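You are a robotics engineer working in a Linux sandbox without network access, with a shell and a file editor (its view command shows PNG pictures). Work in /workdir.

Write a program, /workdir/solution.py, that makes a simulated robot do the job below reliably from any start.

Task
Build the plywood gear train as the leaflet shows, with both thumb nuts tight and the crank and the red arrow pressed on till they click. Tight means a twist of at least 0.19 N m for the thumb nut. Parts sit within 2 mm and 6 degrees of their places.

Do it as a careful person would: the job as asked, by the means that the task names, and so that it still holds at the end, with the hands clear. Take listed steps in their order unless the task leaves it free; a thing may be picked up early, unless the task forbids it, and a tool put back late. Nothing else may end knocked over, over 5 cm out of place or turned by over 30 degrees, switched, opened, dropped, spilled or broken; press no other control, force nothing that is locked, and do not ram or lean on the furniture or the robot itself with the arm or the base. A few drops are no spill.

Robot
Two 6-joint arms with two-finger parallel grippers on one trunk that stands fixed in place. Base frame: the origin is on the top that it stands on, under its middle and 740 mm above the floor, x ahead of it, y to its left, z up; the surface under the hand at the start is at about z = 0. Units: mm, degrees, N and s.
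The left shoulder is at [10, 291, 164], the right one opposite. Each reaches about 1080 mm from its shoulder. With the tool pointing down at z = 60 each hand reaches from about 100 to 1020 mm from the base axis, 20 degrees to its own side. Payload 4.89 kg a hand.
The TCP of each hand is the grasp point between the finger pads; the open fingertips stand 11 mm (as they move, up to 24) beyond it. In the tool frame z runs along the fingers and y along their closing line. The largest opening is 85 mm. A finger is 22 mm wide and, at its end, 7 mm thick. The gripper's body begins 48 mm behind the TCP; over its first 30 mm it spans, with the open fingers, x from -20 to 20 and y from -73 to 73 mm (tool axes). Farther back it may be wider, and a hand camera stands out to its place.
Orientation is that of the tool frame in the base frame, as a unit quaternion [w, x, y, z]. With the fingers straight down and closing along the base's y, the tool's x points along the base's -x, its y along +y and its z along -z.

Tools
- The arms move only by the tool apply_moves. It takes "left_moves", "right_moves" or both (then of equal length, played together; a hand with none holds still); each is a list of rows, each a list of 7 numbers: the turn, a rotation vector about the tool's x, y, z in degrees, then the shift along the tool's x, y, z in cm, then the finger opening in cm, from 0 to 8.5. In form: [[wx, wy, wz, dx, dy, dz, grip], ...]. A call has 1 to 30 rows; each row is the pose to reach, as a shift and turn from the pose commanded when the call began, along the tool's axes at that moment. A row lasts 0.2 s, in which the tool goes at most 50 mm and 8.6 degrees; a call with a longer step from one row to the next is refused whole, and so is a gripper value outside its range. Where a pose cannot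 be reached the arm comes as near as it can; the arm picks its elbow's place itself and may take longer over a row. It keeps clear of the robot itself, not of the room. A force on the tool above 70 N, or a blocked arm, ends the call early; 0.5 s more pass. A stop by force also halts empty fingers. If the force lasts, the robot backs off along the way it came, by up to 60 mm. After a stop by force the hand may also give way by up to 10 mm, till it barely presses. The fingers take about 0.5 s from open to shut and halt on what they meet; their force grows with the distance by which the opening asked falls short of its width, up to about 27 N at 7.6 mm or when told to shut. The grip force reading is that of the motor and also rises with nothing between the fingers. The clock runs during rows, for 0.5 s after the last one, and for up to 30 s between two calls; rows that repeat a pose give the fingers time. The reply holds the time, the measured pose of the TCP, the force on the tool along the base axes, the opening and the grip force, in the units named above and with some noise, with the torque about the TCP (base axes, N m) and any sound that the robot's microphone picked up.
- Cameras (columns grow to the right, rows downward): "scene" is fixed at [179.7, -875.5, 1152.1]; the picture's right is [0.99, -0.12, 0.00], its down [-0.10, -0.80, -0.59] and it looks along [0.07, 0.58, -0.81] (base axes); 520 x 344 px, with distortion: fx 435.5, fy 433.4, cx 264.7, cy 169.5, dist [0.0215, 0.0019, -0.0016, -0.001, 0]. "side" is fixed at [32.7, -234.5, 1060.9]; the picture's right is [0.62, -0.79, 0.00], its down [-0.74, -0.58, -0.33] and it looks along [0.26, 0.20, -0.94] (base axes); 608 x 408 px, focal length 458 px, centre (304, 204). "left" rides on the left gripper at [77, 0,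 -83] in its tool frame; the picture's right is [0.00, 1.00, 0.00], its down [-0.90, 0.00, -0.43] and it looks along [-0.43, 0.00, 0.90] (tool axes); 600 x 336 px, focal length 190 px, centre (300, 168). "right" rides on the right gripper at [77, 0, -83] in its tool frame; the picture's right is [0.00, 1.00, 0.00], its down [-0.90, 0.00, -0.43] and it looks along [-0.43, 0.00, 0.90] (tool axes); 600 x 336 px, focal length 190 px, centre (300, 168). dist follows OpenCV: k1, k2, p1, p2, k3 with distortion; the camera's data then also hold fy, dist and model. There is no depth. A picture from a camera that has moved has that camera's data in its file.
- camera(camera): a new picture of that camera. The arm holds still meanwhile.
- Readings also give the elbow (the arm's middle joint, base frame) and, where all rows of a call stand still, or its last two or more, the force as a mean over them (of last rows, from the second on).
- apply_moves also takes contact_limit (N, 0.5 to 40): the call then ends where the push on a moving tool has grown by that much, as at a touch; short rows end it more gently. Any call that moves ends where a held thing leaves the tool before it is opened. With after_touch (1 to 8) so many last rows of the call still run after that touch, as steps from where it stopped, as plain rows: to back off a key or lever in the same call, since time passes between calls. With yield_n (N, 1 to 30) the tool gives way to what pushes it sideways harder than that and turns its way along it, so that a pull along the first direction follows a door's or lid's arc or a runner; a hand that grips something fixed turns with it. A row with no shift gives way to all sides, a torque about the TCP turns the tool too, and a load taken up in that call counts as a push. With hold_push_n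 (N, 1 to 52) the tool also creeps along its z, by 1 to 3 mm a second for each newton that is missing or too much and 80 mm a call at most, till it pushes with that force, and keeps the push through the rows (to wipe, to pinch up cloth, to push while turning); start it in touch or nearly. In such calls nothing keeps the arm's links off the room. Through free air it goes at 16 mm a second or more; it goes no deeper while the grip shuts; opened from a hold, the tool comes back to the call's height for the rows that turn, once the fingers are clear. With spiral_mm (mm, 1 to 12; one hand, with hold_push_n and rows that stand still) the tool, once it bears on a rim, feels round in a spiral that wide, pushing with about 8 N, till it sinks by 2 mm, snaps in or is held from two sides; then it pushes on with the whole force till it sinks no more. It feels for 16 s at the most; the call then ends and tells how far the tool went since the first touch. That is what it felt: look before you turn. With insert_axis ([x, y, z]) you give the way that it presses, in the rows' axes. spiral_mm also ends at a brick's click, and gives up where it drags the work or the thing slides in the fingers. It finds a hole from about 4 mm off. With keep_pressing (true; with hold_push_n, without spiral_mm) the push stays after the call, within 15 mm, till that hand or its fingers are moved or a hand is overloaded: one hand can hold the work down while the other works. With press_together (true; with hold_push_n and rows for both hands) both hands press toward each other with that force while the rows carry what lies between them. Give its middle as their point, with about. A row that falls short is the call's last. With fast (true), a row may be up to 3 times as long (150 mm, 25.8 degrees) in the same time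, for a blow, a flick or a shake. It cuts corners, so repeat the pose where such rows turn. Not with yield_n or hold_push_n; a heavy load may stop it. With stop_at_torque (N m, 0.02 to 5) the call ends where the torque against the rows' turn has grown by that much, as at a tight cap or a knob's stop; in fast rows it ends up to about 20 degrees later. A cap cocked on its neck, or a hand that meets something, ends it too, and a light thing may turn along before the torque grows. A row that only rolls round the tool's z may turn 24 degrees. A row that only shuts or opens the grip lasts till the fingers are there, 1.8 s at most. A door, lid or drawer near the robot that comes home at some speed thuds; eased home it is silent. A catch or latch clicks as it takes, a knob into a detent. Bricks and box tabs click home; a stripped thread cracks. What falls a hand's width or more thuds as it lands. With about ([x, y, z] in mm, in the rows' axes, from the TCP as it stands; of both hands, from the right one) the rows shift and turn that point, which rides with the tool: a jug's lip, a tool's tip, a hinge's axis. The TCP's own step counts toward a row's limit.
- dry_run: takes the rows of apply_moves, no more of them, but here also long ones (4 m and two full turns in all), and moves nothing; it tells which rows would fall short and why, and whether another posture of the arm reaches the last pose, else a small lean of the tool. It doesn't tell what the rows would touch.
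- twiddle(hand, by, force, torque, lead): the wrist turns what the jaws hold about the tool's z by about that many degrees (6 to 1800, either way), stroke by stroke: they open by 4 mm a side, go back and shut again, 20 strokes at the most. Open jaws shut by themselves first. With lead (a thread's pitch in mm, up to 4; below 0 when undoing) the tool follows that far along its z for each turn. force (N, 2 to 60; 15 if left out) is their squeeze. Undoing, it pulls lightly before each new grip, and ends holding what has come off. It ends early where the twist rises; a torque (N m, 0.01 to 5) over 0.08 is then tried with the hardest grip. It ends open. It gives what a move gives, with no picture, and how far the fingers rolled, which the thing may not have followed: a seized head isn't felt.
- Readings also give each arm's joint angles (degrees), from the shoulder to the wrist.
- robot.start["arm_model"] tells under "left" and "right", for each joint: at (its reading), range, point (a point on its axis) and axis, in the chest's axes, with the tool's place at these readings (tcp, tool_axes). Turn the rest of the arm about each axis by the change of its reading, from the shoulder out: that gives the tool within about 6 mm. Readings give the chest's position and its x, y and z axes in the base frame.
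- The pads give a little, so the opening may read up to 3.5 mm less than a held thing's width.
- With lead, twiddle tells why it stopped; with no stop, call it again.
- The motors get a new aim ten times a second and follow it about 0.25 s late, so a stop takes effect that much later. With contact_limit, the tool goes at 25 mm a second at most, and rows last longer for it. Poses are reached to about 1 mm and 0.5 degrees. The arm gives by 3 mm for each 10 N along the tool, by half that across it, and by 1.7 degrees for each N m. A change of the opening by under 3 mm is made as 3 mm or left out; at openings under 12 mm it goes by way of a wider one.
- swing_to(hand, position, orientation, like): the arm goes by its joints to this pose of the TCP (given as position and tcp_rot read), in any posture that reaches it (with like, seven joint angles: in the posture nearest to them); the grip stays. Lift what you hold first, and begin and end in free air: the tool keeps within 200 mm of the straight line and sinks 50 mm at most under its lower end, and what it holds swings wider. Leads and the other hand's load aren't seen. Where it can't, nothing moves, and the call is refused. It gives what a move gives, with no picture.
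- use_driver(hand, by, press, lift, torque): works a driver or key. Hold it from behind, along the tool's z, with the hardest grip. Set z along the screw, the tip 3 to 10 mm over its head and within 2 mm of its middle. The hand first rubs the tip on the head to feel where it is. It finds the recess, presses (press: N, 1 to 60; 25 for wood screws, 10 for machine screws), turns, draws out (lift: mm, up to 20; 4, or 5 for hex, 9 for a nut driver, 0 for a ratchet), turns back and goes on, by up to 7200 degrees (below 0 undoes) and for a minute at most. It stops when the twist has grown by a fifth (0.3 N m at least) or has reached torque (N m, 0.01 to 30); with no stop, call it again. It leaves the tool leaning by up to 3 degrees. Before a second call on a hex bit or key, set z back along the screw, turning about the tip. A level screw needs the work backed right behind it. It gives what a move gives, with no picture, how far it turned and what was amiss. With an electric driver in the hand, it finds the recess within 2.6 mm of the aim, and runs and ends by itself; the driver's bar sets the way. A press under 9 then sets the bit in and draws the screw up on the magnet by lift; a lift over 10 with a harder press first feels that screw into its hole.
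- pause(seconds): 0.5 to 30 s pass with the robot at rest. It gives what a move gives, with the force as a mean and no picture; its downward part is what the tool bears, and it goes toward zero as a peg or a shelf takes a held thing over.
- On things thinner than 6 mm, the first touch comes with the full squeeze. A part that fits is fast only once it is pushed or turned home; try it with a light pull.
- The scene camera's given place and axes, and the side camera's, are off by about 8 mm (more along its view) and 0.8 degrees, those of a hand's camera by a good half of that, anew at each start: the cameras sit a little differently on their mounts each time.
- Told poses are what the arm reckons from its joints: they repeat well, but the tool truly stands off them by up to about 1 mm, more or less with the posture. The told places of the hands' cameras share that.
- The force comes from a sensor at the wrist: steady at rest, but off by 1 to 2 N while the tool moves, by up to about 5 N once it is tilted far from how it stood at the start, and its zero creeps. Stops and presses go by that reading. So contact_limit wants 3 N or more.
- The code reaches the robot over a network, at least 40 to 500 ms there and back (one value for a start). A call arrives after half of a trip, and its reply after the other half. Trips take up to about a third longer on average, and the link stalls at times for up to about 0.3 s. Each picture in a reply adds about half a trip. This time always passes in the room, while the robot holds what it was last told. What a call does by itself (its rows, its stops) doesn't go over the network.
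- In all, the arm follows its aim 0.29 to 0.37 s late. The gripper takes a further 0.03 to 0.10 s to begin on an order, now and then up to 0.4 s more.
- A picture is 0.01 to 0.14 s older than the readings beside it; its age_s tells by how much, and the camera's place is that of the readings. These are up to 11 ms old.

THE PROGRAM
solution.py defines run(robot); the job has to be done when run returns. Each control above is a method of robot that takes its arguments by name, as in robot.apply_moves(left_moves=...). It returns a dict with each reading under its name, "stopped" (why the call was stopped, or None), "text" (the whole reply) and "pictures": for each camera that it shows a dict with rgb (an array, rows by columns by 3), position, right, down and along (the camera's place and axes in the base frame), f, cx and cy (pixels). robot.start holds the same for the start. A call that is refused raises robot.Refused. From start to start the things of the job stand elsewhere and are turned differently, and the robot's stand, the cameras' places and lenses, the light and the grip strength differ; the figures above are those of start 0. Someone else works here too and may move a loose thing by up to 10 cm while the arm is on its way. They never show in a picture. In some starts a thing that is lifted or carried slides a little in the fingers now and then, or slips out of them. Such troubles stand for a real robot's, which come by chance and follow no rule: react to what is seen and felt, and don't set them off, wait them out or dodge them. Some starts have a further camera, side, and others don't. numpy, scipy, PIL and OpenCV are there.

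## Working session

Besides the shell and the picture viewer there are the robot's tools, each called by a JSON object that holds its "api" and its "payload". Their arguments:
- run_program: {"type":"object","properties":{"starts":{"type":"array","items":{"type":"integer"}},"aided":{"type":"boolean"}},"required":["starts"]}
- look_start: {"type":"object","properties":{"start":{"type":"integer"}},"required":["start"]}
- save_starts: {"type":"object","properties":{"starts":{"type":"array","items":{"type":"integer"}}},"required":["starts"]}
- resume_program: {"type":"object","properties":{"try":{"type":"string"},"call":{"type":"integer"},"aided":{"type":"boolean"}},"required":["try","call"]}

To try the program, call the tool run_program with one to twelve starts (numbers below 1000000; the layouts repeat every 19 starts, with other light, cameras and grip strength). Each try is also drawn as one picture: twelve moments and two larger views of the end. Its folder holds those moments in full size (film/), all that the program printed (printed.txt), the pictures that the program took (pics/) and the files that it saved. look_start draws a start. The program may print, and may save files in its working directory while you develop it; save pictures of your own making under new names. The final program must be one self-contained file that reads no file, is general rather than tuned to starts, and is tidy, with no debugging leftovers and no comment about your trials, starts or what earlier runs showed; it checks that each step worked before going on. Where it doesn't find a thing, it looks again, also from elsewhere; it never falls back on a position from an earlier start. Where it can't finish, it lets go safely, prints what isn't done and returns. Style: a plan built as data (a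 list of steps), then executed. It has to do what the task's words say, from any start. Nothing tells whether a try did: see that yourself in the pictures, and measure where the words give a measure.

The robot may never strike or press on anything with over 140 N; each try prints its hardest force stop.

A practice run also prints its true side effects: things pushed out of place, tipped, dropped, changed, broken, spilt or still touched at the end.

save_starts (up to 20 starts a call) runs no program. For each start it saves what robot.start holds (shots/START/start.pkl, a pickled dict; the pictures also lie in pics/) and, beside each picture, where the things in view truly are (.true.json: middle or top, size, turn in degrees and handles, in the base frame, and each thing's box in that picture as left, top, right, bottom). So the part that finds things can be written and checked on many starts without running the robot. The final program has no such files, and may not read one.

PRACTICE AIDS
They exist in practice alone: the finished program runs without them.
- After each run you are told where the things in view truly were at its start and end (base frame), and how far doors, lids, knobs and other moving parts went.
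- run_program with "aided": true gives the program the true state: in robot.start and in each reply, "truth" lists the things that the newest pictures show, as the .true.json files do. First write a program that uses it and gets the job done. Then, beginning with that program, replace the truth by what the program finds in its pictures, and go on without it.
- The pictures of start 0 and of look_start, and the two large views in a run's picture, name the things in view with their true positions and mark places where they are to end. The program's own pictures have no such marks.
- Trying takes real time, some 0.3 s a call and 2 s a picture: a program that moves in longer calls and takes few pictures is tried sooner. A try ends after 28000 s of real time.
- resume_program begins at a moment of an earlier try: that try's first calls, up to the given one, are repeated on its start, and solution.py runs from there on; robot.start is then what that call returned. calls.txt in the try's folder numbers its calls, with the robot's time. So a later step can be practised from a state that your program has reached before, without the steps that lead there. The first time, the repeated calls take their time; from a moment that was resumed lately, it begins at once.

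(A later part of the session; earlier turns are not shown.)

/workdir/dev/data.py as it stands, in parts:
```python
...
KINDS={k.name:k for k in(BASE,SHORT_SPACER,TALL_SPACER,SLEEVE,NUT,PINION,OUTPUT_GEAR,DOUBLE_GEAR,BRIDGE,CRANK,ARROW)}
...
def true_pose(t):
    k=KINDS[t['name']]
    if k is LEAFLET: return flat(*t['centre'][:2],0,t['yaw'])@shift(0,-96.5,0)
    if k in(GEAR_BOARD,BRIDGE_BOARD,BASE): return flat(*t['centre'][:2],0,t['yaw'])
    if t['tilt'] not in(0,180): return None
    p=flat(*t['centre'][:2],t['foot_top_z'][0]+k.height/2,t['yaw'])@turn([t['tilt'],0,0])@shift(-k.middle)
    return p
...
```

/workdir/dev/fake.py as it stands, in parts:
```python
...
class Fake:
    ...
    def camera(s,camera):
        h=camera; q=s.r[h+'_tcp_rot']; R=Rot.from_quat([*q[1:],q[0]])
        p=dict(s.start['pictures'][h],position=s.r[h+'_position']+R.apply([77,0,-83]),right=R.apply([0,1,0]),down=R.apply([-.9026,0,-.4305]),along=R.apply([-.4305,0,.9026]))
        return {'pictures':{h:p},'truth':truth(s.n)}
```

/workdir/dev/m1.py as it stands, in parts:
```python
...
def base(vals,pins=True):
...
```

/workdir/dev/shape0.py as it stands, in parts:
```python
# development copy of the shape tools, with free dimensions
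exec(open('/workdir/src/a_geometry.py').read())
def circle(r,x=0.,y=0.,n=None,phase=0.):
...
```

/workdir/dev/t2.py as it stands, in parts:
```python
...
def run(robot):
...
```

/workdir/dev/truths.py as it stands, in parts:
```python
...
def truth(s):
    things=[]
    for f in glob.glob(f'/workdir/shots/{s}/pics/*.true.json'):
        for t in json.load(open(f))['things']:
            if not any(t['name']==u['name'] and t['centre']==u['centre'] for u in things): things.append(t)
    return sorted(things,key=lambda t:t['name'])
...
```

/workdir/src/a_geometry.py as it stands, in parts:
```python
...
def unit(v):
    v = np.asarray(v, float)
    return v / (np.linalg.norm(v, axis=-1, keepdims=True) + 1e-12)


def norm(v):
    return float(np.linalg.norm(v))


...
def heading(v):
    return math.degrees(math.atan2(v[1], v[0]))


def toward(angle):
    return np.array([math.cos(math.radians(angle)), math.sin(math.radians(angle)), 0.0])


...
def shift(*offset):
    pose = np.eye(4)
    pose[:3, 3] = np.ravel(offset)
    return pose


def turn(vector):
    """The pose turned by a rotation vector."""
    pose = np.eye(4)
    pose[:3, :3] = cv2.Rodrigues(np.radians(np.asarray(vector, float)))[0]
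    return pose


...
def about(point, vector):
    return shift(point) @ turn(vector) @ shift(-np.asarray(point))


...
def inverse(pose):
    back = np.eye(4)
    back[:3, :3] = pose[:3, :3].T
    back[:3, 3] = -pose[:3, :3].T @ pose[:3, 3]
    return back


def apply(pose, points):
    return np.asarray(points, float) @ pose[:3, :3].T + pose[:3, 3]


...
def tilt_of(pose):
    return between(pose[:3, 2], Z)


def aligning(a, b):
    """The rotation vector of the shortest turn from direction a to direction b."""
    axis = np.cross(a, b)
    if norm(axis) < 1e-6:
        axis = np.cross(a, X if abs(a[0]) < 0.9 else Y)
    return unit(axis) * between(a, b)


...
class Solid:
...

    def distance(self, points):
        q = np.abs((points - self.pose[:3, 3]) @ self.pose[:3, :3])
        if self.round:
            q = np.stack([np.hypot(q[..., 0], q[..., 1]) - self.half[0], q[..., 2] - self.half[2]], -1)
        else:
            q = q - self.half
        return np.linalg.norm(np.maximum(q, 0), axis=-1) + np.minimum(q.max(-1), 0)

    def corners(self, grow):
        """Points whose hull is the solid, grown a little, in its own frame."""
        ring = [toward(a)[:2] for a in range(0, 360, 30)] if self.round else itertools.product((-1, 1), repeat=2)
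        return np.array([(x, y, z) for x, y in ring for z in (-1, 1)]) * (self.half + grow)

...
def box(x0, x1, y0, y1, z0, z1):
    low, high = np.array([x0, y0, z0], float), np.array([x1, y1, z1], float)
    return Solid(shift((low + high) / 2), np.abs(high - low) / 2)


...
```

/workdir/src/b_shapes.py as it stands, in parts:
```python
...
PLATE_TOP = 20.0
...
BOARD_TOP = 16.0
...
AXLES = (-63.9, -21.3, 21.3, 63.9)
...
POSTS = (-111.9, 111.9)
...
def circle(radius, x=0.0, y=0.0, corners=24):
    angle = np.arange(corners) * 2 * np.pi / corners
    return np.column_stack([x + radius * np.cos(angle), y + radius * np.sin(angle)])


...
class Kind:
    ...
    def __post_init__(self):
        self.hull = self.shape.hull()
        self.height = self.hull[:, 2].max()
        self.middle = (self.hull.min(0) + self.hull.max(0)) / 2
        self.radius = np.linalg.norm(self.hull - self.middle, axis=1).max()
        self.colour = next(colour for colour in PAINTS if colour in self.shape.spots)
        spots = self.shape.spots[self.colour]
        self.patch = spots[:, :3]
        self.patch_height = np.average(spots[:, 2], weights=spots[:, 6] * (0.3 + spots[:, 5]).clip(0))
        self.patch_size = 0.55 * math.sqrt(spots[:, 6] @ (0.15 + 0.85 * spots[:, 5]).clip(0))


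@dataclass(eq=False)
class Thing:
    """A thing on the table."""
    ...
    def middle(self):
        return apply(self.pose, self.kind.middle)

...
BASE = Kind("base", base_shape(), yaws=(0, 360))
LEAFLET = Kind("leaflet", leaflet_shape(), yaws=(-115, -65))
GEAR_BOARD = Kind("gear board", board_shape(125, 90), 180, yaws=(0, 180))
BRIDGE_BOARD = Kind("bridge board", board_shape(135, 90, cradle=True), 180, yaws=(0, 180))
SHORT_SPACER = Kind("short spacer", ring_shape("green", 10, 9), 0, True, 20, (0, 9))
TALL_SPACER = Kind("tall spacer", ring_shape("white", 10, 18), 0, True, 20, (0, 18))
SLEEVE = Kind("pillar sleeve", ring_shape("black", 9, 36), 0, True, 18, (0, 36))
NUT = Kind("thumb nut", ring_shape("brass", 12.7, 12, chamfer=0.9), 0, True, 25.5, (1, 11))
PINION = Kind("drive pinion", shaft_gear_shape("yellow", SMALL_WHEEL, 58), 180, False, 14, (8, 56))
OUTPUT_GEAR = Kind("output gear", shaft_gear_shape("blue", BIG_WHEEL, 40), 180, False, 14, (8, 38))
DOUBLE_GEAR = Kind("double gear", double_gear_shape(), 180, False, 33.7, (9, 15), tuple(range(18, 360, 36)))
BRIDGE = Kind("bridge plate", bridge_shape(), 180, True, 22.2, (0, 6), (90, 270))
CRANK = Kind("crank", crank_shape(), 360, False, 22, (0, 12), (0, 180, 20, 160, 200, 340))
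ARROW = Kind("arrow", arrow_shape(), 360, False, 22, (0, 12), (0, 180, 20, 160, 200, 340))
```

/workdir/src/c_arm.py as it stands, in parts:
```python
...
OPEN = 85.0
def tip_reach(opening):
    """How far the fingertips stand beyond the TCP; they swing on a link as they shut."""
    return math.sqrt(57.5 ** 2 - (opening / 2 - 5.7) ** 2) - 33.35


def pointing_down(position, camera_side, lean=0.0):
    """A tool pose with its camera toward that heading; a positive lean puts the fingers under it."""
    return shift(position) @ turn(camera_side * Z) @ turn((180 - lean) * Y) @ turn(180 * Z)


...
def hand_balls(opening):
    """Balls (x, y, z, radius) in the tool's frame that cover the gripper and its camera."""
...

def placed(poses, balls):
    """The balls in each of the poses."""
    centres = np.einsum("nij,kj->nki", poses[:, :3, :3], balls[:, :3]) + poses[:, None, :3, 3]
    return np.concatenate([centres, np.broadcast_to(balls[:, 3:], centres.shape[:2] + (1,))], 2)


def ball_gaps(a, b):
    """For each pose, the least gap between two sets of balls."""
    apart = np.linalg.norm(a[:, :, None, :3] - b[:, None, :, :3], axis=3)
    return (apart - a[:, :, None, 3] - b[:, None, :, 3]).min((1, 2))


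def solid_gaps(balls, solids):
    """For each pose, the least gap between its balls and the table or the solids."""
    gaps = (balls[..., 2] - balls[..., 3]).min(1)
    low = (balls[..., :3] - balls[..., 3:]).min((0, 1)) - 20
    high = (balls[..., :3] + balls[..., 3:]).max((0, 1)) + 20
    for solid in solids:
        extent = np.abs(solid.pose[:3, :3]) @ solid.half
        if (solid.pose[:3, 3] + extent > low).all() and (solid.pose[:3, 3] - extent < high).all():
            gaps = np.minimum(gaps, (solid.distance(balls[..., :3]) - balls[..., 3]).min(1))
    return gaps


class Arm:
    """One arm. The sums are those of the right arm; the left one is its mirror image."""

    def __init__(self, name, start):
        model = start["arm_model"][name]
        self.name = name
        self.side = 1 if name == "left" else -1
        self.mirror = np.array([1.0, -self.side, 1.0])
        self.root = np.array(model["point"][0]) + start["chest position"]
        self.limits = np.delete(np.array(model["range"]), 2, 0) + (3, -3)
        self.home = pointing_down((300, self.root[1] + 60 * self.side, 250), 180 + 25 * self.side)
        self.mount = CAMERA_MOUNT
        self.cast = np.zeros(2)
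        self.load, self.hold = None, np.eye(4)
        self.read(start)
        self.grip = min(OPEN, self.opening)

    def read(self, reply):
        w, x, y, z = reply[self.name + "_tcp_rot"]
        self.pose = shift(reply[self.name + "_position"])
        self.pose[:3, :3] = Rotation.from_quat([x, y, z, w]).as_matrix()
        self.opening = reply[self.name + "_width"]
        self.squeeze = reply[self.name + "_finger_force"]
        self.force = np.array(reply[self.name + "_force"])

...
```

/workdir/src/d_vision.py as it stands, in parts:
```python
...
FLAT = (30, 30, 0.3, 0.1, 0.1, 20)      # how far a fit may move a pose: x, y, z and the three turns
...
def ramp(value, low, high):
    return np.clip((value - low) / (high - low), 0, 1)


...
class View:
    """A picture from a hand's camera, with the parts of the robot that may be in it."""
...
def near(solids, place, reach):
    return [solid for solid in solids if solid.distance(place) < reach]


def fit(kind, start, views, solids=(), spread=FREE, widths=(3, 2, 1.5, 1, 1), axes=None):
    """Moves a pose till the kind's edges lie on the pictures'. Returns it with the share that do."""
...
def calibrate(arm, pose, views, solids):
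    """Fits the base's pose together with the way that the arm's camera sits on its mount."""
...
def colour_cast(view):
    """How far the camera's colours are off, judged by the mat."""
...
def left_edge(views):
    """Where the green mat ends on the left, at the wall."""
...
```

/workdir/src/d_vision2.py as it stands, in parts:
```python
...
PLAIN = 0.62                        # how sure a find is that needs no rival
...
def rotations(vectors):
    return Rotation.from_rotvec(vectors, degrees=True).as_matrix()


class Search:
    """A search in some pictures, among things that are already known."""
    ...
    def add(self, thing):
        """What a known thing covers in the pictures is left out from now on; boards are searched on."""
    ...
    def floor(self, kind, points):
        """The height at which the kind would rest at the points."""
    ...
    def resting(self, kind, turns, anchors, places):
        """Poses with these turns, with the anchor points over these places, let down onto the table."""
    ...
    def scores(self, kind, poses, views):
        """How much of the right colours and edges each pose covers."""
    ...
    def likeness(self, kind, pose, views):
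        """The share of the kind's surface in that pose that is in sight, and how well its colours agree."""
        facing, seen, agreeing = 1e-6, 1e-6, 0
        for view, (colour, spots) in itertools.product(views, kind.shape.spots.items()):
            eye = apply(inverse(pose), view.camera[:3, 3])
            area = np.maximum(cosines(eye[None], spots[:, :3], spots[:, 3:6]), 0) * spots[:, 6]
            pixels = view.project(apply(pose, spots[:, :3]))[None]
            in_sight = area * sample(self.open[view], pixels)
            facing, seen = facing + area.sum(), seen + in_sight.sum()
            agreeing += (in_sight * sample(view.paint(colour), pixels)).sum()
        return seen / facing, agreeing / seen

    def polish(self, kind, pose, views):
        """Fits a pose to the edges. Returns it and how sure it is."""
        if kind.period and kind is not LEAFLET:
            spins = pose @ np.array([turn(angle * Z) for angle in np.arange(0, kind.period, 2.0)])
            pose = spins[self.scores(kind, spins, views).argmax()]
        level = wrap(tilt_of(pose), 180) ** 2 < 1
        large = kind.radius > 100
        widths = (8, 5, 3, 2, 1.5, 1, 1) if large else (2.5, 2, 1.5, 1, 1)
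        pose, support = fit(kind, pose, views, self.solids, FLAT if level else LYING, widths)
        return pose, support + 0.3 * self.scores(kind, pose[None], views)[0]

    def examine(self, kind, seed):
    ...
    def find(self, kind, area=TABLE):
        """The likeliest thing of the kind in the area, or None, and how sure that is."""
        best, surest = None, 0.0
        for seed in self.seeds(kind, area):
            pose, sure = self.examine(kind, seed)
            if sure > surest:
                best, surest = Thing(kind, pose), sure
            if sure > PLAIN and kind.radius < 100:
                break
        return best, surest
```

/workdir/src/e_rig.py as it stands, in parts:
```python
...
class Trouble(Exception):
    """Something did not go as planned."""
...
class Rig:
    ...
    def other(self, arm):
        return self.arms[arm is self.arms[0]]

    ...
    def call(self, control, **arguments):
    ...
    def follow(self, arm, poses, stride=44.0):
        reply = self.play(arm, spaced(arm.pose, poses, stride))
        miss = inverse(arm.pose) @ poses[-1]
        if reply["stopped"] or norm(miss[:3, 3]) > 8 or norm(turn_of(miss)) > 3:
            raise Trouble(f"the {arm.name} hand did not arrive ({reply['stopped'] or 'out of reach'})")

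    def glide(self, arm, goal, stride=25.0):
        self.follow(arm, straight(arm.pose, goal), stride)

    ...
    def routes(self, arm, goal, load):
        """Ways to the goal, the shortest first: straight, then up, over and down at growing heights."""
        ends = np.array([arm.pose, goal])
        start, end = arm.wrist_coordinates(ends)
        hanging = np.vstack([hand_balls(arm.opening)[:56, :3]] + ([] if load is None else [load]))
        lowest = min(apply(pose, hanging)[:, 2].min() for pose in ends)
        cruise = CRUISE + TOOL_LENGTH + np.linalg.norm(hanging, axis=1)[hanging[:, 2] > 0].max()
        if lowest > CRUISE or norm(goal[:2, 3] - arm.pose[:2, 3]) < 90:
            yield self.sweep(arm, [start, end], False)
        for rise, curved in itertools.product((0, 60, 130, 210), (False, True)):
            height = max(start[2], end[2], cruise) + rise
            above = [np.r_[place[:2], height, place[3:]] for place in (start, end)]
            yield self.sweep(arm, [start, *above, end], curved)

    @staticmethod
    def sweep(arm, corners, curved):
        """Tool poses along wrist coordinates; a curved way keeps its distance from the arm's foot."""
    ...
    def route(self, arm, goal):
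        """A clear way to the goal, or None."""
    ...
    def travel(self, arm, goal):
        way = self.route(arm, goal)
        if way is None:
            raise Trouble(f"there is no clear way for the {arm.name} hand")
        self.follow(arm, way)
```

View /workdir/v/a.png

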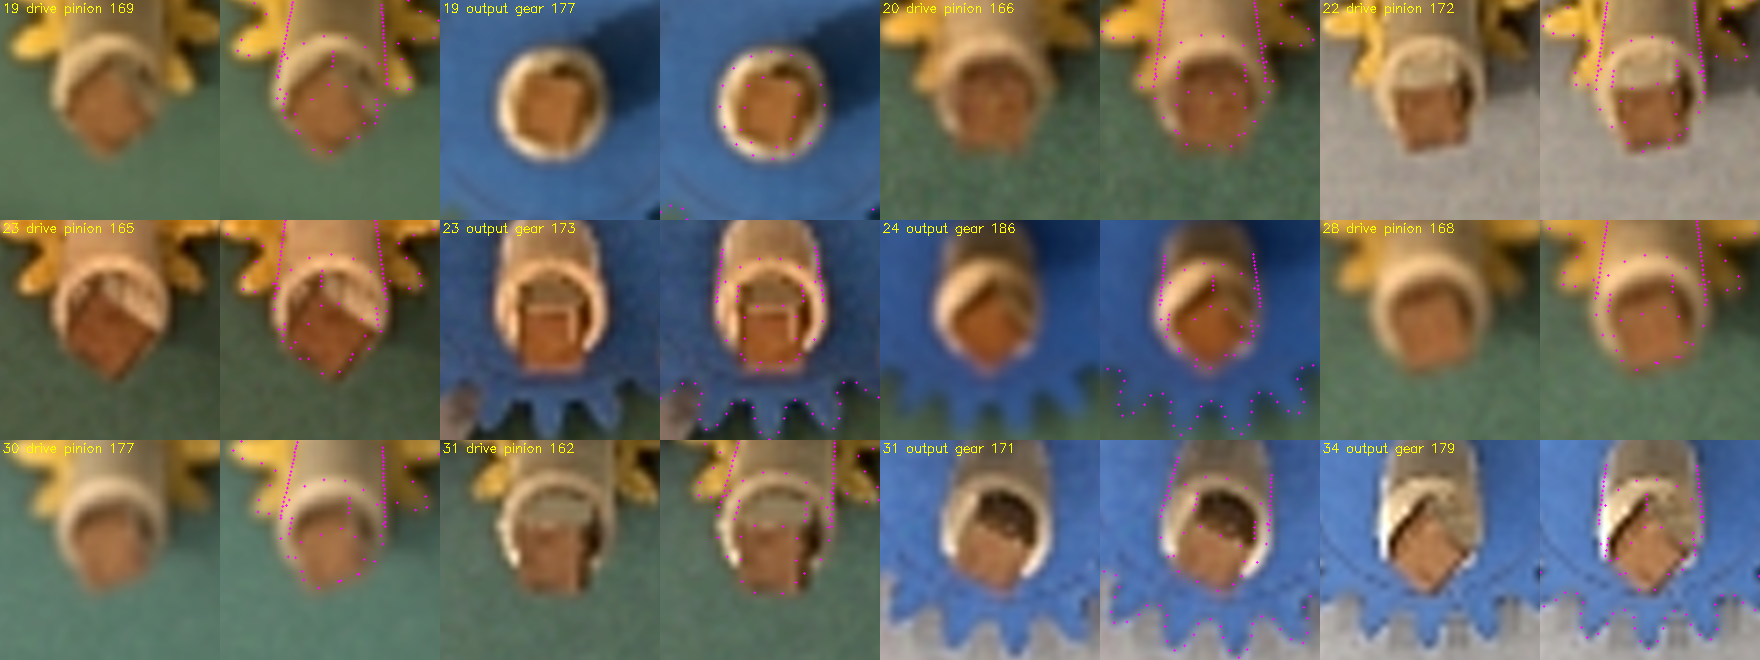

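```bash
cd /workdir && python - <<'E'
p='/workdir/src/d_vision2.py'
s=open(p).read()
s=s.replace('''        """The share of the kind's surface in that pose that is in sight, and how well its colours agree."""''','''        """From 0 to 1: whether enough of the kind in that pose is in sight and has the right colours."""''')
s=s.replace("        return seen / facing, agreeing / seen\n","        return ramp(seen / facing, 0.1, 0.5) * ramp(agreeing / seen, 0.15, 0.45)\n")
s=s.replace("        return pose, support + 0.3 * self.scores(kind, pose[None], views)[0]\n","        return pose, (support + 0.3 * self.scores(kind, pose[None], views)[0]) * self.likeness(kind, pose, views)\n")
s=s.replace('''            if sure > surest:
                best, surest = Thing(kind, pose), sure
''','''            if sure > surest and not (kind.yaws and self.floor(kind, pose[None, :3, 3]).any()):
                best, surest = Thing(kind, pose), sure
''')
open(p,'w').write(s)

p='/workdir/src/b_shapes.py'
s=open(p).read()
s=s.replace("(0, 180, 20, 160, 200, 340)","(0, 180, 15, 165, 195, 345)")
s=s.replace('''        self.patch_size = 0.55 * math.sqrt(spots[:, 6] @ (0.15 + 0.85 * spots[:, 5]).clip(0))
''','''        self.patch_size = 0.55 * math.sqrt(spots[:, 6] @ (0.15 + 0.85 * spots[:, 5]).clip(0))
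        flips = [np.eye(4), about(self.height / 2 * Z, 180 * X)][:1 + self.reversible]
        self.twins = np.array([turn(spin * Z) @ flip for flip in flips for spin in np.arange(0, 360, self.period or 15)])
''')
open(p,'w').write(s)

p='/workdir/src/c_arm.py'
s=open(p).read()
s=s.replace('''        self.home = pointing_down((300, self.root[1] + 60 * self.side, 250), 180 + 25 * self.side)
''','''        self.home = pointing_down((330, self.root[1] + 80 * self.side, 260), 180 + 20 * self.side)
        self.front = np.array([330.0, 250 * self.side, 0])
''')
open(p,'w').write(s)

p='/workdir/src/e_rig.py'
s=open(p).read()
s=s.replace('''        for rise, curved in itertools.product((0, 60, 130, 210), (False, True)):
            height = max(start[2], end[2], cruise) + rise
            above = [np.r_[place[:2], height, place[3:]] for place in (start, end)]
            yield self.sweep(arm, [start, *above, end], curved)
''','''        for detour, rise, curved in itertools.product((False, True), (0, 60, 130, 210), (False, True)):
            height = max(start[2], end[2], cruise) + rise
            above = [np.r_[place[:2], height, place[3:]] for place in (start, end)]
            turning = [np.r_[arm.front[:2], place[2:]] for place in above if detour]
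            yield self.sweep(arm, [start, above[0], *turning, above[1], end], curved)
''')
s=s.replace('''"""Ways to the goal, the shortest first: straight, then up, over and down at growing heights."""''','''"""Ways to the goal, the shortest first: straight; up, over and down; by the arm's front, turning there."""''')
open(p,'w').write(s)
E
cat > src/f_bench.py <<'E'


# ----------------------------------------------------------------------------
# Finding the things on the table and keeping track of them.
# ----------------------------------------------------------------------------

KIT = (BRIDGE, OUTPUT_GEAR, DOUBLE_GEAR, DOUBLE_GEAR, PINION, ARROW, CRANK,
       NUT, NUT, SLEEVE, SLEEVE, SHORT_SPACER, TALL_SPACER)
FOUND = 0.3         # how sure a find has to be
LEANS = (0, 10, -10, 20, -20, 30, -30)


def around(place, reach):
    return place[0] - reach, place[0] + reach, place[1] - reach, place[1] + reach


class Bench(Rig):
    """The robot with its eyes."""

    def __init__(self, robot):
        super().__init__(robot)
        self.base = None
        self.left = self.arms[0].root[1] + 170
        self.fitted = {}

    def picture(self, arm):
        self.call("pause", seconds=0.5)
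        return View(self.robot.camera(camera=arm.name)["pictures"][arm.name], arm, self.other(arm))

    def park(self, arm):
        if norm(arm.pose[:3, 3] - arm.home[:3, 3]) > 10:
            self.travel(arm, arm.home)

    def look_at(self, arm, target, distance, side=None, leans=LEANS, slack=180):
        """A picture of the target with the camera toward that side of the hand, or None."""
        side = heading(arm.pose[:3, 0]) if side is None else side
        options = sorted(itertools.product(leans, range(-slack, slack + 1, 30)),
                         key=lambda option: leans.index(option[0]) + abs(option[1]) / 45)
        poses = np.array([pointing_down((0, 0, 0), side + swing, lean) for lean, swing in options])
        poses[:, :3, 3] = target - (poses @ arm.mount @ np.r_[unit((0, -0.2, 1)) * distance, 1])[:, :3]
        for pose in poses[self.gaps(arm, poses, OPEN, self.solids(arm.load)) > 15][:12]:
            way = self.route(arm, pose)
            if way is not None:
                self.follow(arm, way)
                return self.picture(arm)
        return None

    def overview(self, x):
        """A picture from high up by each hand."""
        waiting = list(self.arms)
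        for arm in self.arms * 2:
            way = self.route(arm, pointing_down((x, arm.front[1], 340), 180)) if arm in waiting else None
            if way is not None:
                self.follow(arm, way)
                waiting.remove(arm)
        return [self.picture(arm) for arm in self.arms]

    def find_base(self):
        """Finds the base, the leaflet behind it and the wall on the left."""
        for arm in self.arms:
            self.glide(arm, shift(0, 0, max(0, 340 - arm.pose[2, 3])) @ arm.pose, 44)
        self.walls = [box(400, 800, -900, 900, 0, 280)]
        views = []
        for x in (330, 400, 260):
            views += self.overview(x)
            for view in views[:2]:
                view.arm.cast = colour_cast(view)
            search = Search(views, [])
            self.base, sure = search.find(BASE)
            if sure > 0.5:
                search.add(self.base)
                leaflet, sure = search.find(LEAFLET, (400, 640, -400, 500))
                if sure > 0.5:
                    self.things = [self.base, leaflet]
                    self.left = left_edge(views) or self.left
                    self.walls = [box(-500, 900, self.left, self.left + 50, 0, 1500)]
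                    self.arms[0].home[1, 3] = min(self.arms[0].home[1, 3], self.left - 210)
                    return views
        raise Trouble("the base and the leaflet are not to be seen")

    def scan(self, arm, distance=280):
        """Pictures of the arm's half of the table."""
        self.park(self.other(arm))
        places = ((210, 160), (400, 160), (400, 330), (400, 500), (210, 500), (210, 330))
        views = [self.look_at(arm, (x, self.left - 690 + y * arm.side, 10), distance, -90 * arm.side, (10, 0, 20, -10))
                 for x, y in places]
        return [view for view in views if view]

    def survey(self):
        """Finds how the cameras sit on the hands, and where everything is."""
        views = self.find_base()
        for arm in self.arms:
            self.park(self.other(arm))
            close = [self.look_at(arm, self.base.pose[:3, 3] + PLATE_TOP * Z, 230, side * arm.side, slack=30)
                     for side in (90, 180, 270, 0)]
            close = [view for view in close if view] + self.scan(arm)
            self.base.pose, support = calibrate(arm, self.base.pose, close, [])
            if support < 0.25:
                raise Trouble(f"the {arm.name} hand's camera shows the base too poorly")
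            views += close
        search = Search(views, self.things)
        boards = [BRIDGE_BOARD, GEAR_BOARD]
        boards.sort(key=lambda kind: -search.find(kind)[1])
        for kind in (*boards, *KIT):
            thing, sure = search.find(kind)
            if sure > FOUND:
                search.add(thing)
                self.things.append(thing)
        self.turn_cradle()

    def turn_cradle(self):
        """The bridge plate lies on the side of its board that has the cradle."""
        for board, bridge in itertools.product(self.loose(BRIDGE_BOARD), self.loose(BRIDGE)):
            if apply(inverse(board.pose), bridge.middle)[1] < 0:
                board.pose = board.pose @ turn(180 * Z)

    def loose(self, kind):
        return [thing for thing in self.things if thing.kind is kind and thing not in self.fitted.values()]

    def others(self, thing):
        return [other for other in self.things if other is not thing and other not in (arm.load for arm in self.arms)]

    def spot(self, thing, views, reach):
        """Looks for the thing in the pictures, that far round its place. Returns whether it is there."""
        search = Search(views, self.others(thing))
        pose, sure = search.polish(thing.kind, thing.pose, views)
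        if sure < PLAIN:
            found, surer = search.find(thing.kind, around(thing.middle, reach))
            if surer > sure + 0.03:
                pose, sure = found.pose, surer
        if sure > FOUND:
            thing.pose = pose
        return sure > FOUND

    def nearest_arm(self, place):
        return self.arms[bool(place[1] < 0)]

    def study(self, thing):
        """Looks closely at a loose thing, and all round if it is gone. Returns the pictures that show it."""
        views = []
        for distance, swing in ((190, 0), (300, 0), (300, 120), (300, 240), (190, 0)):
            before = thing.middle
            arm = self.nearest_arm(before)
            self.park(self.other(arm))
            view = self.look_at(arm, before, distance + thing.kind.radius / 2, heading(arm.pose[:3, 0]) + swing)
            if view:
                views.append(view)
                if self.spot(thing, views, 140) and distance < 200 and norm(thing.middle - before) < 30:
                    return views[-1:]
        self.things.remove(thing)
        raise Trouble(f"the {thing.kind.name} is no longer where it was")

    def hunt(self, kind):
        """Searches the whole table for a thing of the kind."""
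        for distance in (280, 220):
            views = [view for arm in self.arms for view in self.scan(arm, distance)]
            thing, sure = Search(views, self.things).find(kind)
            if sure > FOUND:
                self.things.append(thing)
                return thing
        raise Trouble(f"no {kind.name} is to be seen")

    def refit_base(self, views, hiding=()):
        """Fits the base anew and moves the parts on it along. Returns how well it fits."""
        solids = [solid for thing in (*self.fitted.values(), *hiding) for solid in thing.solids()]
        pose, support = fit(BASE, self.base.pose, views, solids, FLAT, (5, 3, 2, 1.5, 1, 1))
        if support > 0.25:
            self.move_base(pose)
        return support

    def move_base(self, pose):
        change = pose @ inverse(self.base.pose)
        for thing in (self.base, *self.fitted.values()):
            thing.pose = change @ thing.pose
E
cat > src/g_grasps.py <<'E'


# ----------------------------------------------------------------------------
# Choosing a grasp that serves both where a part lies and where it is to go.
# ----------------------------------------------------------------------------

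APPROACH = 90.0     # a hand stops this far before a part, to look
SPARE = 1.4         # the least room for the fingertips
RELEASE = 10.0      # the fingers open by this much to let go


@functools.cache
def grasps(kind):
    """Tool poses in the kind's frame in which the pads bear on it, and how well they do."""
    tip, (low, high) = tip_reach(kind.width), kind.zone
    axis = np.outer(np.linspace(low, high, 60), Z)
    levels = [(low + high) / 2] if high - low < 20 else np.arange(low + 10, high - 5, 10)
    tools, worth = [], []
    for pitch, level, depth, aside in itertools.product(range(-180, 180, 10), levels,
                                                        (1, 2, 3, 4.5, 6, 9, 13), (0, -3, 3, -6, 6)):
        tool = pointing_down(level * Z, 90, pitch) @ shift(aside, 0, depth - tip)
        x, _, z = apply(inverse(tool), axis).T
        bearing = ((np.abs(x) < 9.5) & (z < tip - 1.5) & (z > tip - 36)).mean() * (high - low)
        if bearing > 2.5:
            tools += [turn(closing * Z) @ tool for closing in kind.closings]
            worth += [min(bearing, 22) / min(high - low, 22) + depth / 100 - abs(aside) / 40] * len(kind.closings)
    tools, worth = np.array(tools), np.array(worth)
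    balls = placed(tools, hand_balls(kind.width + 4))
    free = np.all([(solid.distance(balls[..., :3]) - balls[..., 3]).min(1) > 0.9 for solid in kind.shape.solids], 0)
    return tools[free], worth[free]


def lean_of(tools):
    return np.degrees(np.arccos(np.clip(-tools[..., 2, 2], -1, 1)))


def backed(tools, distance, upward=False):
    """The tool poses drawn back: straight up, or between that and their own axes."""
    tools = tools.copy()
    tools[..., :3, 3] += distance * (Z if upward else unit(Z - tools[..., :3, 2]))
    return tools


@dataclass
class Move:
    """A way to take a part and a pose to bring it to."""
    arm: Arm
    grasp: np.ndarray
    opening: float
    goal: np.ndarray
    worth: float


class Planner(Bench):
    """Works out how to take parts, and where to set them down between two grasps."""

    def room(self, arm, tools, shut, opening, solids, own=(), upward=False):
        """How much room the hand has on its way to each pose and as it shuts there; 0 if too little."""
        room = np.where(lean_of(tools) < 72, 6.0, 0)
        stages = [(0, shut, solids)] + [(back, opening, [*solids, *own]) for back in (0, APPROACH, 6, 16, 30, 55)]
        for back, width, obstacles in stages:
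            left = np.flatnonzero(room)
            if len(left):
                poses = backed(tools[left], back, upward)
                gaps = (self.gaps(arm, poses, width, obstacles) if width == opening and back in (0, APPROACH, 30)
                        else solid_gaps(placed(poses, hand_balls(width)), obstacles))
                room[left] = np.where(gaps < SPARE, 0, np.minimum(room[left], gaps + 2.5 * (back == 0)))
        return room

    def picks(self, arm, part, opening, allowed=None):
        """The grasps by which the arm can take the part as it lies, and their worth; the best first."""
        tools, worth = grasps(part.kind)
        worth = worth - (lean_of(part.pose @ tools) / 60) ** 2
        keep = lean_of(part.pose @ tools) < 72
        if allowed:
            keep &= allowed(tools)
        tools, worth = tools[keep], worth[keep]
        solids = near(self.solids(part), part.middle, 450)
        room = self.room(arm, part.pose @ tools, part.kind.width, opening, solids, part.solids(), self.on_base(part))
        worth = np.where(room > 0, worth + room / 10, -np.inf)
        order = np.argsort(-worth)[:np.count_nonzero(room)]
        return tools[order], worth[order]

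    def on_base(self, part):
        return self.base.solids()[0].distance(part.middle * (1, 1, 0)) < 0

    def best_pair(self, arm, part, opening, picks, goals, worth):
        """The best of the picks and goals that go together, given the worth of each pair; or None."""
        solids, best = self.solids(part), None
        order = np.argsort(-worth, axis=None)[:min(6000, np.isfinite(worth).sum())]
        for first in range(0, len(order), 300):
            i, j = np.unravel_index(order[first:first + 300], worth.shape)
            if best and worth[i[0], j[0]] + 0.6 < best.worth + 0.15:
                break
            room = self.room(arm, goals[j] @ picks[i], part.kind.width, part.kind.width + RELEASE, solids, upward=True)
            total = np.where(room > 0, worth[i, j] + room / 10, -np.inf)
            k = total.argmax()
            if room[k] and (not best or total[k] > best.worth):
                best = Move(arm, picks[i[k]], opening, goals[j[k]], total[k])
        return best

    def direct_move(self, arm, part, seat, square):
        """The best way to bring the part to its seat in one grasp, or None. A square grasp is along its axis."""
        goals = seat @ part.kind.twins
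        allowed = (lambda tools: (np.abs(tools[:, 2, 2]) > 0.999) & (np.abs(tools[:, :2, 3]).max(1) < 0.1))
        for margin in (8, 4):
            opening = part.kind.width + 2 * margin
            picks, worth = self.picks(arm, part, opening, allowed if square else None)
            if len(picks):
                tools = goals[None, :, :3, :3] @ picks[:, None, :3, :3]
                lean, askew = lean_of(tools), np.abs(tools[..., 1] @ seat[:3, 0])
                worth = np.where(lean < 46, worth[:, None] - (lean / 50) ** 2 - 0.4 * askew, -np.inf)
                move = self.best_pair(arm, part, opening, picks, goals, worth)
                if move:
                    return move
        return None

    def free_spots(self, arm, part):
        """Level places with room for the part, the handiest first."""
        grid = np.dstack(np.meshgrid(np.arange(200.0, 480, 15), arm.side * np.arange(60.0, 520, 15), 0.0)).reshape(-1, 3)
        search = Search([], self.others(part))
        reach = part.kind.radius
        floors = search.floor(part.kind, grid[:, None] + np.column_stack([circle(reach + 12), np.zeros(24)]))
        grid[:, 2] = floors[:, 0]
        standing = [solid for solid in self.solids(part) if solid.pose[2, 3] + solid.half[2] > BOARD_TOP + 0.1
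                    or solid.half[0] < 100]
        room = np.min([solid.distance(grid + 8 * Z) for solid in standing], 0) - reach
        cost = np.linalg.norm((grid - arm.front - 30 * X)[:, :2], axis=1) / 10 - np.minimum(room, 60)
        cost[(np.ptp(floors, axis=1) > 0) | (room < 18)] = np.inf
        spots = []
        for k in np.argsort(cost)[:np.isfinite(cost).sum()]:
            if len(spots) < 5 and all(norm(grid[k] - spot) > 50 for spot in spots):
                spots.append(grid[k])
        return spots

    def interim_move(self, arm, part, tilts=(0, 20, 40, 50, 60, 68)):
        """A way to set the part down in the open, so near upright that it comes to stand; or None."""
        kind, search = part.kind, Search([], self.others(part))
        spots = self.free_spots(arm, part)
        for tilt, margin in itertools.product(tilts, (8, 4)):
            opening = kind.width + 2 * margin
            picks, worth = self.picks(arm, part, opening)
            turns = np.array([(turn(yaw * Z) @ turn(tilt * toward(way)))[:3, :3]
                              for yaw in range(0, 360, 15 if tilt == 0 else 30) for way in range(0, 360 if tilt else 1, 45)])
            if kind.reversible:
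                turns = np.vstack([turns, turns @ rotations([180, 0, 0])])
            for spot in spots if len(picks) else ():
                goals = search.resting(kind, turns, kind.middle, spot[:2])
                tools = turns[None] @ picks[:1500, None, :3, :3]
                lean, rolled = lean_of(tools), np.abs(tools[..., 2, 1])
                pairs = np.where((lean < 62) & (rolled < 0.3), worth[:1500, None] - (lean / 60) ** 2, -np.inf)
                move = self.best_pair(arm, part, opening, picks, goals, pairs)
                if move:
                    return move
        return None
E
cat > dev/p1.py <<'E'
# offline: plans for every part of every layout, from true poses (tilted ones from the vision data)
exec(open('/workdir/dev/data.py').read()); exec(open('/workdir/dev/fake.py').read())
import multiprocessing as mp
SEATS=[(SHORT_SPACER,AXLES[2],21.8),(TALL_SPACER,AXLES[3],21.8),(PINION,AXLES[0],21.8),(DOUBLE_GEAR,AXLES[1],21.8),(DOUBLE_GEAR,AXLES[2],30.8),(OUTPUT_GEAR,AXLES[3],39.8),(SLEEVE,POSTS[0],20),(SLEEVE,POSTS[1],20),(BRIDGE,0,56),(NUT,POSTS[0],62),(NUT,POSTS[1],62),(CRANK,AXLES[0],79.8),(ARROW,AXLES[3],79.8)]
def guess(t,things):
    k=KINDS[t['name']]; p=true_pose(t)
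    if p is not None: return p
    S=Search([],things); R=np.array([(turn(t['yaw']*Z)@turn(t['tilt']*toward(a)))[:3,:3] for a in range(0,360,10)])
    R=np.array([(turn(y*Z)@turn(t['tilt']*X))[:3,:3] for y in range(0,360,5)])
    P=S.resting(k,R,k.middle,np.array(t['centre'][:2]))
    return P[np.argmin(P[:,2,3])]
def world(n):
    f=Fake(n); J=Planner(f); T=truth(n)
    for t in sorted(T,key=lambda t:-t['size'][0]): J.things.append(Thing(KINDS[t['name']],guess(t,J.things)))
    J.base=J.loose(BASE)[0]; J.turn_cradle()
    J.left=[t for t in T if 'leaflet' in t['name']][0]['centre'][1]+690
    J.walls=[box(-500,900,J.left,J.left+50,0,1500)]; J.arms[0].home[1,3]=min(J.arms[0].home[1,3],J.left-210)
    for a in J.arms: a.pose=a.home.copy()
    return J
def describe(part,m):
    return '%s l%.0f/%.0f w%.2f%s'%(m.arm.name[0],lean_of(part.pose@m.grasp),lean_of(m.goal@m.grasp),m.worth,'' if m.opening>part.kind.width+10 else ' narrow')
def one(n):
    J=world(n); out='%d: '%n; t0=time.time()
    for i,(k,x,z) in enumerate(SEATS):
        seat=J.base.pose@shift(x,0,z); L=J.loose(k)
        if not L: out+=k.name+' MISSING; '; continue
        part=L[0]; arm=J.nearest_arm(part.middle); txt=''
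        for j in range(3):
            m=J.direct_move(arm,part,seat,k is NUT) or J.direct_move(J.other(arm),part,seat,k is NUT)
            if m:
                if txt or lean_of(part.pose@m.grasp)>15 or m.worth<1.5 or m.arm is not arm: txt+=describe(part,m)
                break
            m=J.interim_move(arm,part)
            if not m: txt+='STUCK R%.0f t%.0f'%(norm((part.middle-arm.root)[:2]),tilt_of(part.pose)); break
            txt+='via(%s t%.0f) '%(describe(part,m),tilt_of(m.goal)); g=m.goal
            part.pose=Search([],J.others(part)).resting(k,(turn(aligning(g[:3,2],Z))@g)[None,:3,:3],k.middle,apply(g,k.middle)[:2])[0]
        if txt: out+=k.name[:8]+' '+txt+'; '
        part.pose=seat; J.fitted[i]=part
    return out+'%.0fs'%(time.time()-t0)
if __name__=='__main__':
    for k in set(s[0] for s in SEATS): print(k.name,len(grasps(k)[0]),end='; ')
    print()
    with mp.Pool(2) as P:
        for t in P.imap(one,[int(a) for a in sys.argv[1:]] or range(19)): print(t,flush=True)
E
export OMP_NUM_THREADS=1 OPENBLAS_NUM_THREADS=1; timeout 550 python dev/p1.py 4 0
```

```text
thumb nut 29424; arrow 7096; output gear 26736; drive pinion 73184; double gear 660; bridge plate 1188; pillar sleeve 88920; tall spacer 29808; short spacer 29424; crank 7004; 
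```

```bash
cd /workdir && pkill -f p1.py; python - <<'E'
p='/workdir/src/g_grasps.py'
s=open(p).read()
a=s.index('@functools.cache'); b=s.index('def lean_of')
s=s[:a]+'''@functools.cache
def grasps(kind):
    """Tool poses in the kind's frame in which the pads bear on it, how well they do, and a number
    that those of one direction share. They are sorted by that number, the best first."""
    tip, (low, high) = tip_reach(kind.width), kind.zone
    axis = np.outer(np.linspace(low, high, 60), Z)
    levels = [(low + high) / 2] if high - low < 20 else np.arange(low + 10, high - 5, 10)
    tools, worth, groups = [], [], []
    for pitch, level, depth, aside in itertools.product(range(-180, 180, 10), levels,
                                                        (1, 2, 3, 4.5, 6, 9, 13), (0, -3, 3, -6, 6)):
        tool = pointing_down(level * Z, 90, pitch) @ shift(aside, 0, depth - tip)
        x, _, z = apply(inverse(tool), axis).T
        bearing = ((np.abs(x) < 9.5) & (z < tip - 1.5) & (z > tip - 36)).mean() * (high - low)
        if bearing > 2.5:
            tools.append(tool)
            worth.append(min(bearing, 22) / min(high - low, 22) + depth / 100 - abs(aside) / 40)
            groups.append(pitch)
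    found = []
    for closing in kind.closings:
        turned = turn(closing * Z) @ np.array(tools)
        free = solid_gaps(placed(turned, hand_balls(kind.width + 4)), kind.shape.solids, table=False) > 0.9
        found.append((turned[free], np.array(worth)[free], np.array(groups)[free] + 360 * closing))
    tools, worth, groups = map(np.concatenate, zip(*found))
    order = np.lexsort((-worth, groups))
    return tools[order], worth[order], groups[order]


'''+s[b:]
a=s.index('    def picks('); b=s.index('    def on_base')
s=s[:a]+'''    def picks(self, arm, part, opening, square=False):
        """Grasps by which the arm can take the part as it lies, and their worth. A square one is along its axis."""
        grasp, worth, groups = grasps(part.kind)
        tools = part.pose @ grasp
        tips = tools[:, 2, 3] + tools[:, 2, 2] * tip_reach(part.kind.width)
        tips -= np.abs(tools[:, 2, :2]) @ (11, part.kind.width / 2 + 7)
        keep = (lean_of(tools) < 72) & (tips > self.floor_under(part) + SPARE)
        if square:
            keep &= (np.abs(grasp[:, 2, 2]) > 0.999) & (np.abs(grasp[:, :2, 3]).max(1) < 0.1)
        keep = np.flatnonzero(keep)
        rank = np.arange(len(keep)) - np.searchsorted(groups[keep], groups[keep])
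        keep = keep[np.isin(rank, (0, 1, 3, 7))]
        solids = near(self.solids(part), part.middle, 450)
        room = self.room(arm, tools[keep], part.kind.width, opening, solids, part.solids(), self.on_base(part))
        keep, room = keep[room > 0], room[room > 0]
        return grasp[keep], worth[keep] - (lean_of(tools[keep]) / 60) ** 2 + room / 10

    def floor_under(self, part):
        return Search([], self.others(part)).floor(None, part.middle[None])[0]

'''+s[b:]
s=s.replace('''        allowed = (lambda tools: (np.abs(tools[:, 2, 2]) > 0.999) & (np.abs(tools[:, :2, 3]).max(1) < 0.1))
''','').replace("allowed if square else None","square").replace(" in one grasp, or None. A square grasp is along its axis."," in one grasp, or None.")
s=s.replace("picks[:1500, None","picks[:, None").replace("worth[:1500, None]","worth[:, None]")
s=s.replace('''        for tilt, margin in itertools.product(tilts, (8, 4)):
            opening = kind.width + 2 * margin
            picks, worth = self.picks(arm, part, opening)
''','''        options = [(opening, *self.picks(arm, part, opening)) for opening in (kind.width + 16, kind.width + 8)]
        for tilt, (opening, picks, worth) in itertools.product(tilts, options):
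''')
s=s.replace('''        for margin in (8, 4):
            opening = part.kind.width + 2 * margin
''','''        for opening in (part.kind.width + 16, part.kind.width + 8):
''')
s=s.replace("[:min(6000, np.isfinite(worth).sum())]","[:min(3000, np.isfinite(worth).sum())]")
open(p,'w').write(s)
p='/workdir/src/c_arm.py'
s=open(p).read()
s=s.replace('''def solid_gaps(balls, solids):
    """For each pose, the least gap between its balls and the table or the solids."""
    gaps = (balls[..., 2] - balls[..., 3]).min(1)
''','''def solid_gaps(balls, solids, table=True):
    """For each pose, the least gap between its balls and the table or the solids."""
    gaps = (balls[..., 2] - balls[..., 3]).min(1) if table else np.full(len(balls), np.inf)
''')
open(p,'w').write(s)
E
export OMP_NUM_THREADS=1 OPENBLAS_NUM_THREADS=1; cat > /tmp/pr.py <<'E'
import sys; sys.argv=['x']; __name__='m'
exec(open('/workdir/dev/p1.py').read())
import cProfile,pstats
cProfile.run('print(one(4))','/tmp/prof'); pstats.Stats('/tmp/prof').sort_stats('cumtime').print_stats(14)
E
timeout 250 python /tmp/pr.py | cut -c1-200
```

```text
4: arrow r l0/0 w1.41; 23s
Mon Dec 28 06:10:22 2026    /tmp/prof

         1569228 function calls (1569216 primitive calls) in 22.936 seconds

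   Ordered by: cumulative time
   List reduced from 285 to 14 due to restriction <14>

   ncalls  tottime  percall  cumtime  percall filename:lineno(function)
        1    0.000    0.000   22.936   22.936 {built-in method builtins.exec}
        1    0.000    0.000   22.936   22.936 <string>:1(<module>)
        1    0.000    0.000   22.936   22.936 <string>:22(one)
       13    0.009    0.001   22.929    1.764 <string>:1458(direct_move)
       13    0.040    0.003   19.927    1.533 <string>:1420(picks)
       10    0.329    0.033   13.686    1.369 <string>:1356(grasps)
      428    0.967    0.002   13.094    0.031 <string>:533(solid_gaps)
    43848    9.907    0.000    9.907    0.000 {method 'reduce' of 'numpy.ufunc' objects}
     2716    2.856    0.001    9.734    0.004 <string>:117(distance)
       26    0.015    0.001    9.152    0.352 <string>:1407(room)
     3146    0.011    0.000    5.635    0.002 {method 'max' of 'numpy.ndarray' objects}
       78    0.004    0.000    5.626    0.072 <string>:1114(gaps)
      506    0.482    0.001    4.769    0.009 <string>:521(placed)
```

```bash
cd /workdir && python - <<'E'
p='/workdir/src/a_geometry.py'
s=open(p).read()
a=s.index('    def distance(self, points):'); b=s.index('    def corners')
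s=s[:a]+'''    def distance(self, points):
        x, y, z = (np.abs(points @ axis - self.pose[:3, 3] @ axis) for axis in self.pose[:3, :3].T)
        beyond = [np.sqrt(x * x + y * y) - self.half[0]] if self.round else [x - self.half[0], y - self.half[1]]
        beyond.append(z - self.half[2])
        outside = np.sqrt(sum(np.maximum(part, 0) ** 2 for part in beyond))
        return outside + np.minimum(functools.reduce(np.maximum, beyond), 0)

'''+s[b:]
open(p,'w').write(s)
p='/workdir/src/c_arm.py'
s=open(p).read()
a=s.index('def placed('); b=s.index('class Arm')
s=s[:a]+'''def placed(poses, balls):
    """The balls in each of the poses."""
    centres = balls[:, :3] @ poses[:, :3, :3].transpose(0, 2, 1) + poses[:, None, :3, 3]
    return np.concatenate([centres, np.broadcast_to(balls[:, 3:], centres.shape[:2] + (1,))], 2)


def ball_gaps(a, b):
    """For each pose, the least gap between two sets of balls."""
    apart = np.sqrt(sum((a[:, :, None, k] - b[:, None, :, k]) ** 2 for k in range(3)))
    return (apart - a[:, :, None, 3] - b[:, None, :, 3]).min((1, 2))


def solid_gaps(balls, solids, table=True):
    """For each pose, the least gap between its balls and the table or the solids."""
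    gaps = (balls[..., 2] - balls[..., 3]).min(1) if table else np.full(len(balls), np.inf)
    centres, radii = np.ascontiguousarray(balls[..., :3]), balls[..., 3]
    low = np.array([(centres[..., k] - radii).min() for k in range(3)]) - 20
    high = np.array([(centres[..., k] + radii).max() for k in range(3)]) + 20
    for solid in solids:
        extent = np.abs(solid.pose[:3, :3]) @ solid.half
        if (solid.pose[:3, 3] + extent > low).all() and (solid.pose[:3, 3] - extent < high).all():
            gaps = np.minimum(gaps, (solid.distance(centres) - radii).min(1))
    return gaps


'''+s[b:]
open(p,'w').write(s)
E
export OMP_NUM_THREADS=1 OPENBLAS_NUM_THREADS=1; timeout 560 python dev/p1.py
```

```text
tall spacer 29808; crank 7004; thumb nut 29424; bridge plate 1188; output gear 26736; double gear 660; drive pinion 73184; short spacer 29424; arrow 7096; pillar sleeve 88920; 
0: output g l l30/30 w1.37; thumb nu via(r l20/20 w1.26 t0) r l0/0 w1.78; thumb nu via(r l20/20 w1.18 t180) r l0/0 w1.78; crank r l0/0 w1.41; arrow STUCK R286 t180; 3s
1: short sp l l20/20 w1.07; double g l l36/30 w1.08; output g l l22/0 w2.10; arrow r l20/20 w0.85; 2s
2: short spacer MISSING; drive pi l l20/20 w2.06; thumb nu r l0/0 w1.47; crank r l0/0 w1.41; arrow STUCK R165 t0; 2s
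3: short spacer MISSING; tall spa via(l l20/0 w2.05 t20) l l0/0 w1.96; output g l l15/20 w1.76; thumb nu via(r l20/20 w1.26 t0) r l0/0 w1.78; crank r l0/0 w1.41; arrow r l0/0 w1.41; 3s
4: arrow r l0/0 w1.41; 2s
5: drive pi via(l l21/60 w1.00 t20) l l0/0 w2.33; pillar s l l0/0 w2.29; 3s
6: short sp l l10/10 w1.39; drive pi via(l l1/60 w1.16 t40) l l0/0 w2.33; output g l l21/0 w2.14; thumb nu via(r l10/10 w1.44 t0) r l0/0 w1.78; thumb nu via(r l20/20 w1.18 t0) r l0/0 w1.78; arrow r l0/0 w1.41; 2s
7: short sp STUCK R141 t0; drive pi l l30/30 w1.37; output g l l46/30 w1.06; pillar s r l20/20 w2.02; thumb nu via(r l30/10 w1.83 t20) r l0/0 w1.78; crank r l20/20 w1.67; arrow STUCK R114 t0; 2s
8: short sp STUCK R154 t0; double g l l20/20 w1.34; arrow r l10/10 w1.16; 2s
9: output g l l29/20 w1.72; thumb nu via(r l10/10 w1.44 t0) r l0/0 w1.78; thumb nu via(r l0/0 w1.70 t180) r l0/0 w1.78; arrow r l0/0 w1.41; 3s
10: short sp STUCK R136 t0; double g l l20/20 w1.58; crank r l0/0 w1.41; arrow r l0/0 w1.41; 2s
11: tall spa via(l l20/0 w2.05 t20) l l0/0 w1.96; double g l l19/0 w2.13; output g l l19/0 w2.21; crank r l0/0 w1.41; arrow STUCK R220 t0; 3s
12: double g l l27/20 w1.48; thumb nu via(r l52/10 w0.58 t0) r l0/0 w1.78; arrow r l0/0 w1.41; 2s
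13: thumb nu via(r l10/10 w1.44 t0) r l0/0 w1.78; arrow r l0/0 w1.41; 2s
14: short sp l l10/10 w1.39; output g l l30/30 w1.62; thumb nu via(r l10/10 w1.44 t180) r l0/0 w1.78; arrow r l20/20 w1.67; 2s
15: tall spa via(l l30/10 w1.88 t40) l l0/0 w1.96; drive pi l l62/40 w-0.67; double g l l20/20 w1.34; thumb nu via(r l26/5 w1.29 t20) r l0/0 w1.78; crank r l0/0 w1.41; arrow STUCK R491 t0; 4s
16: tall spa via(l l20/0 w2.05 t20) l l0/0 w1.96; double g l l30/30 w0.79; crank r l0/0 w1.41; arrow r l0/0 w1.41; 3s
17: short spacer MISSING; double g l l23/10 w1.53; thumb nu via(r l20/20 w1.26 t180) r l0/0 w1.78; crank r l0/0 w1.41; arrow STUCK R136 t0; 2s
18: thumb nu via(r l20/20 w1.18 t0) r l0/0 w1.78; thumb nu via(r l30/30 w0.84 t0) r l0/0 w1.78; arrow r l0/0 w1.41; 2s
```

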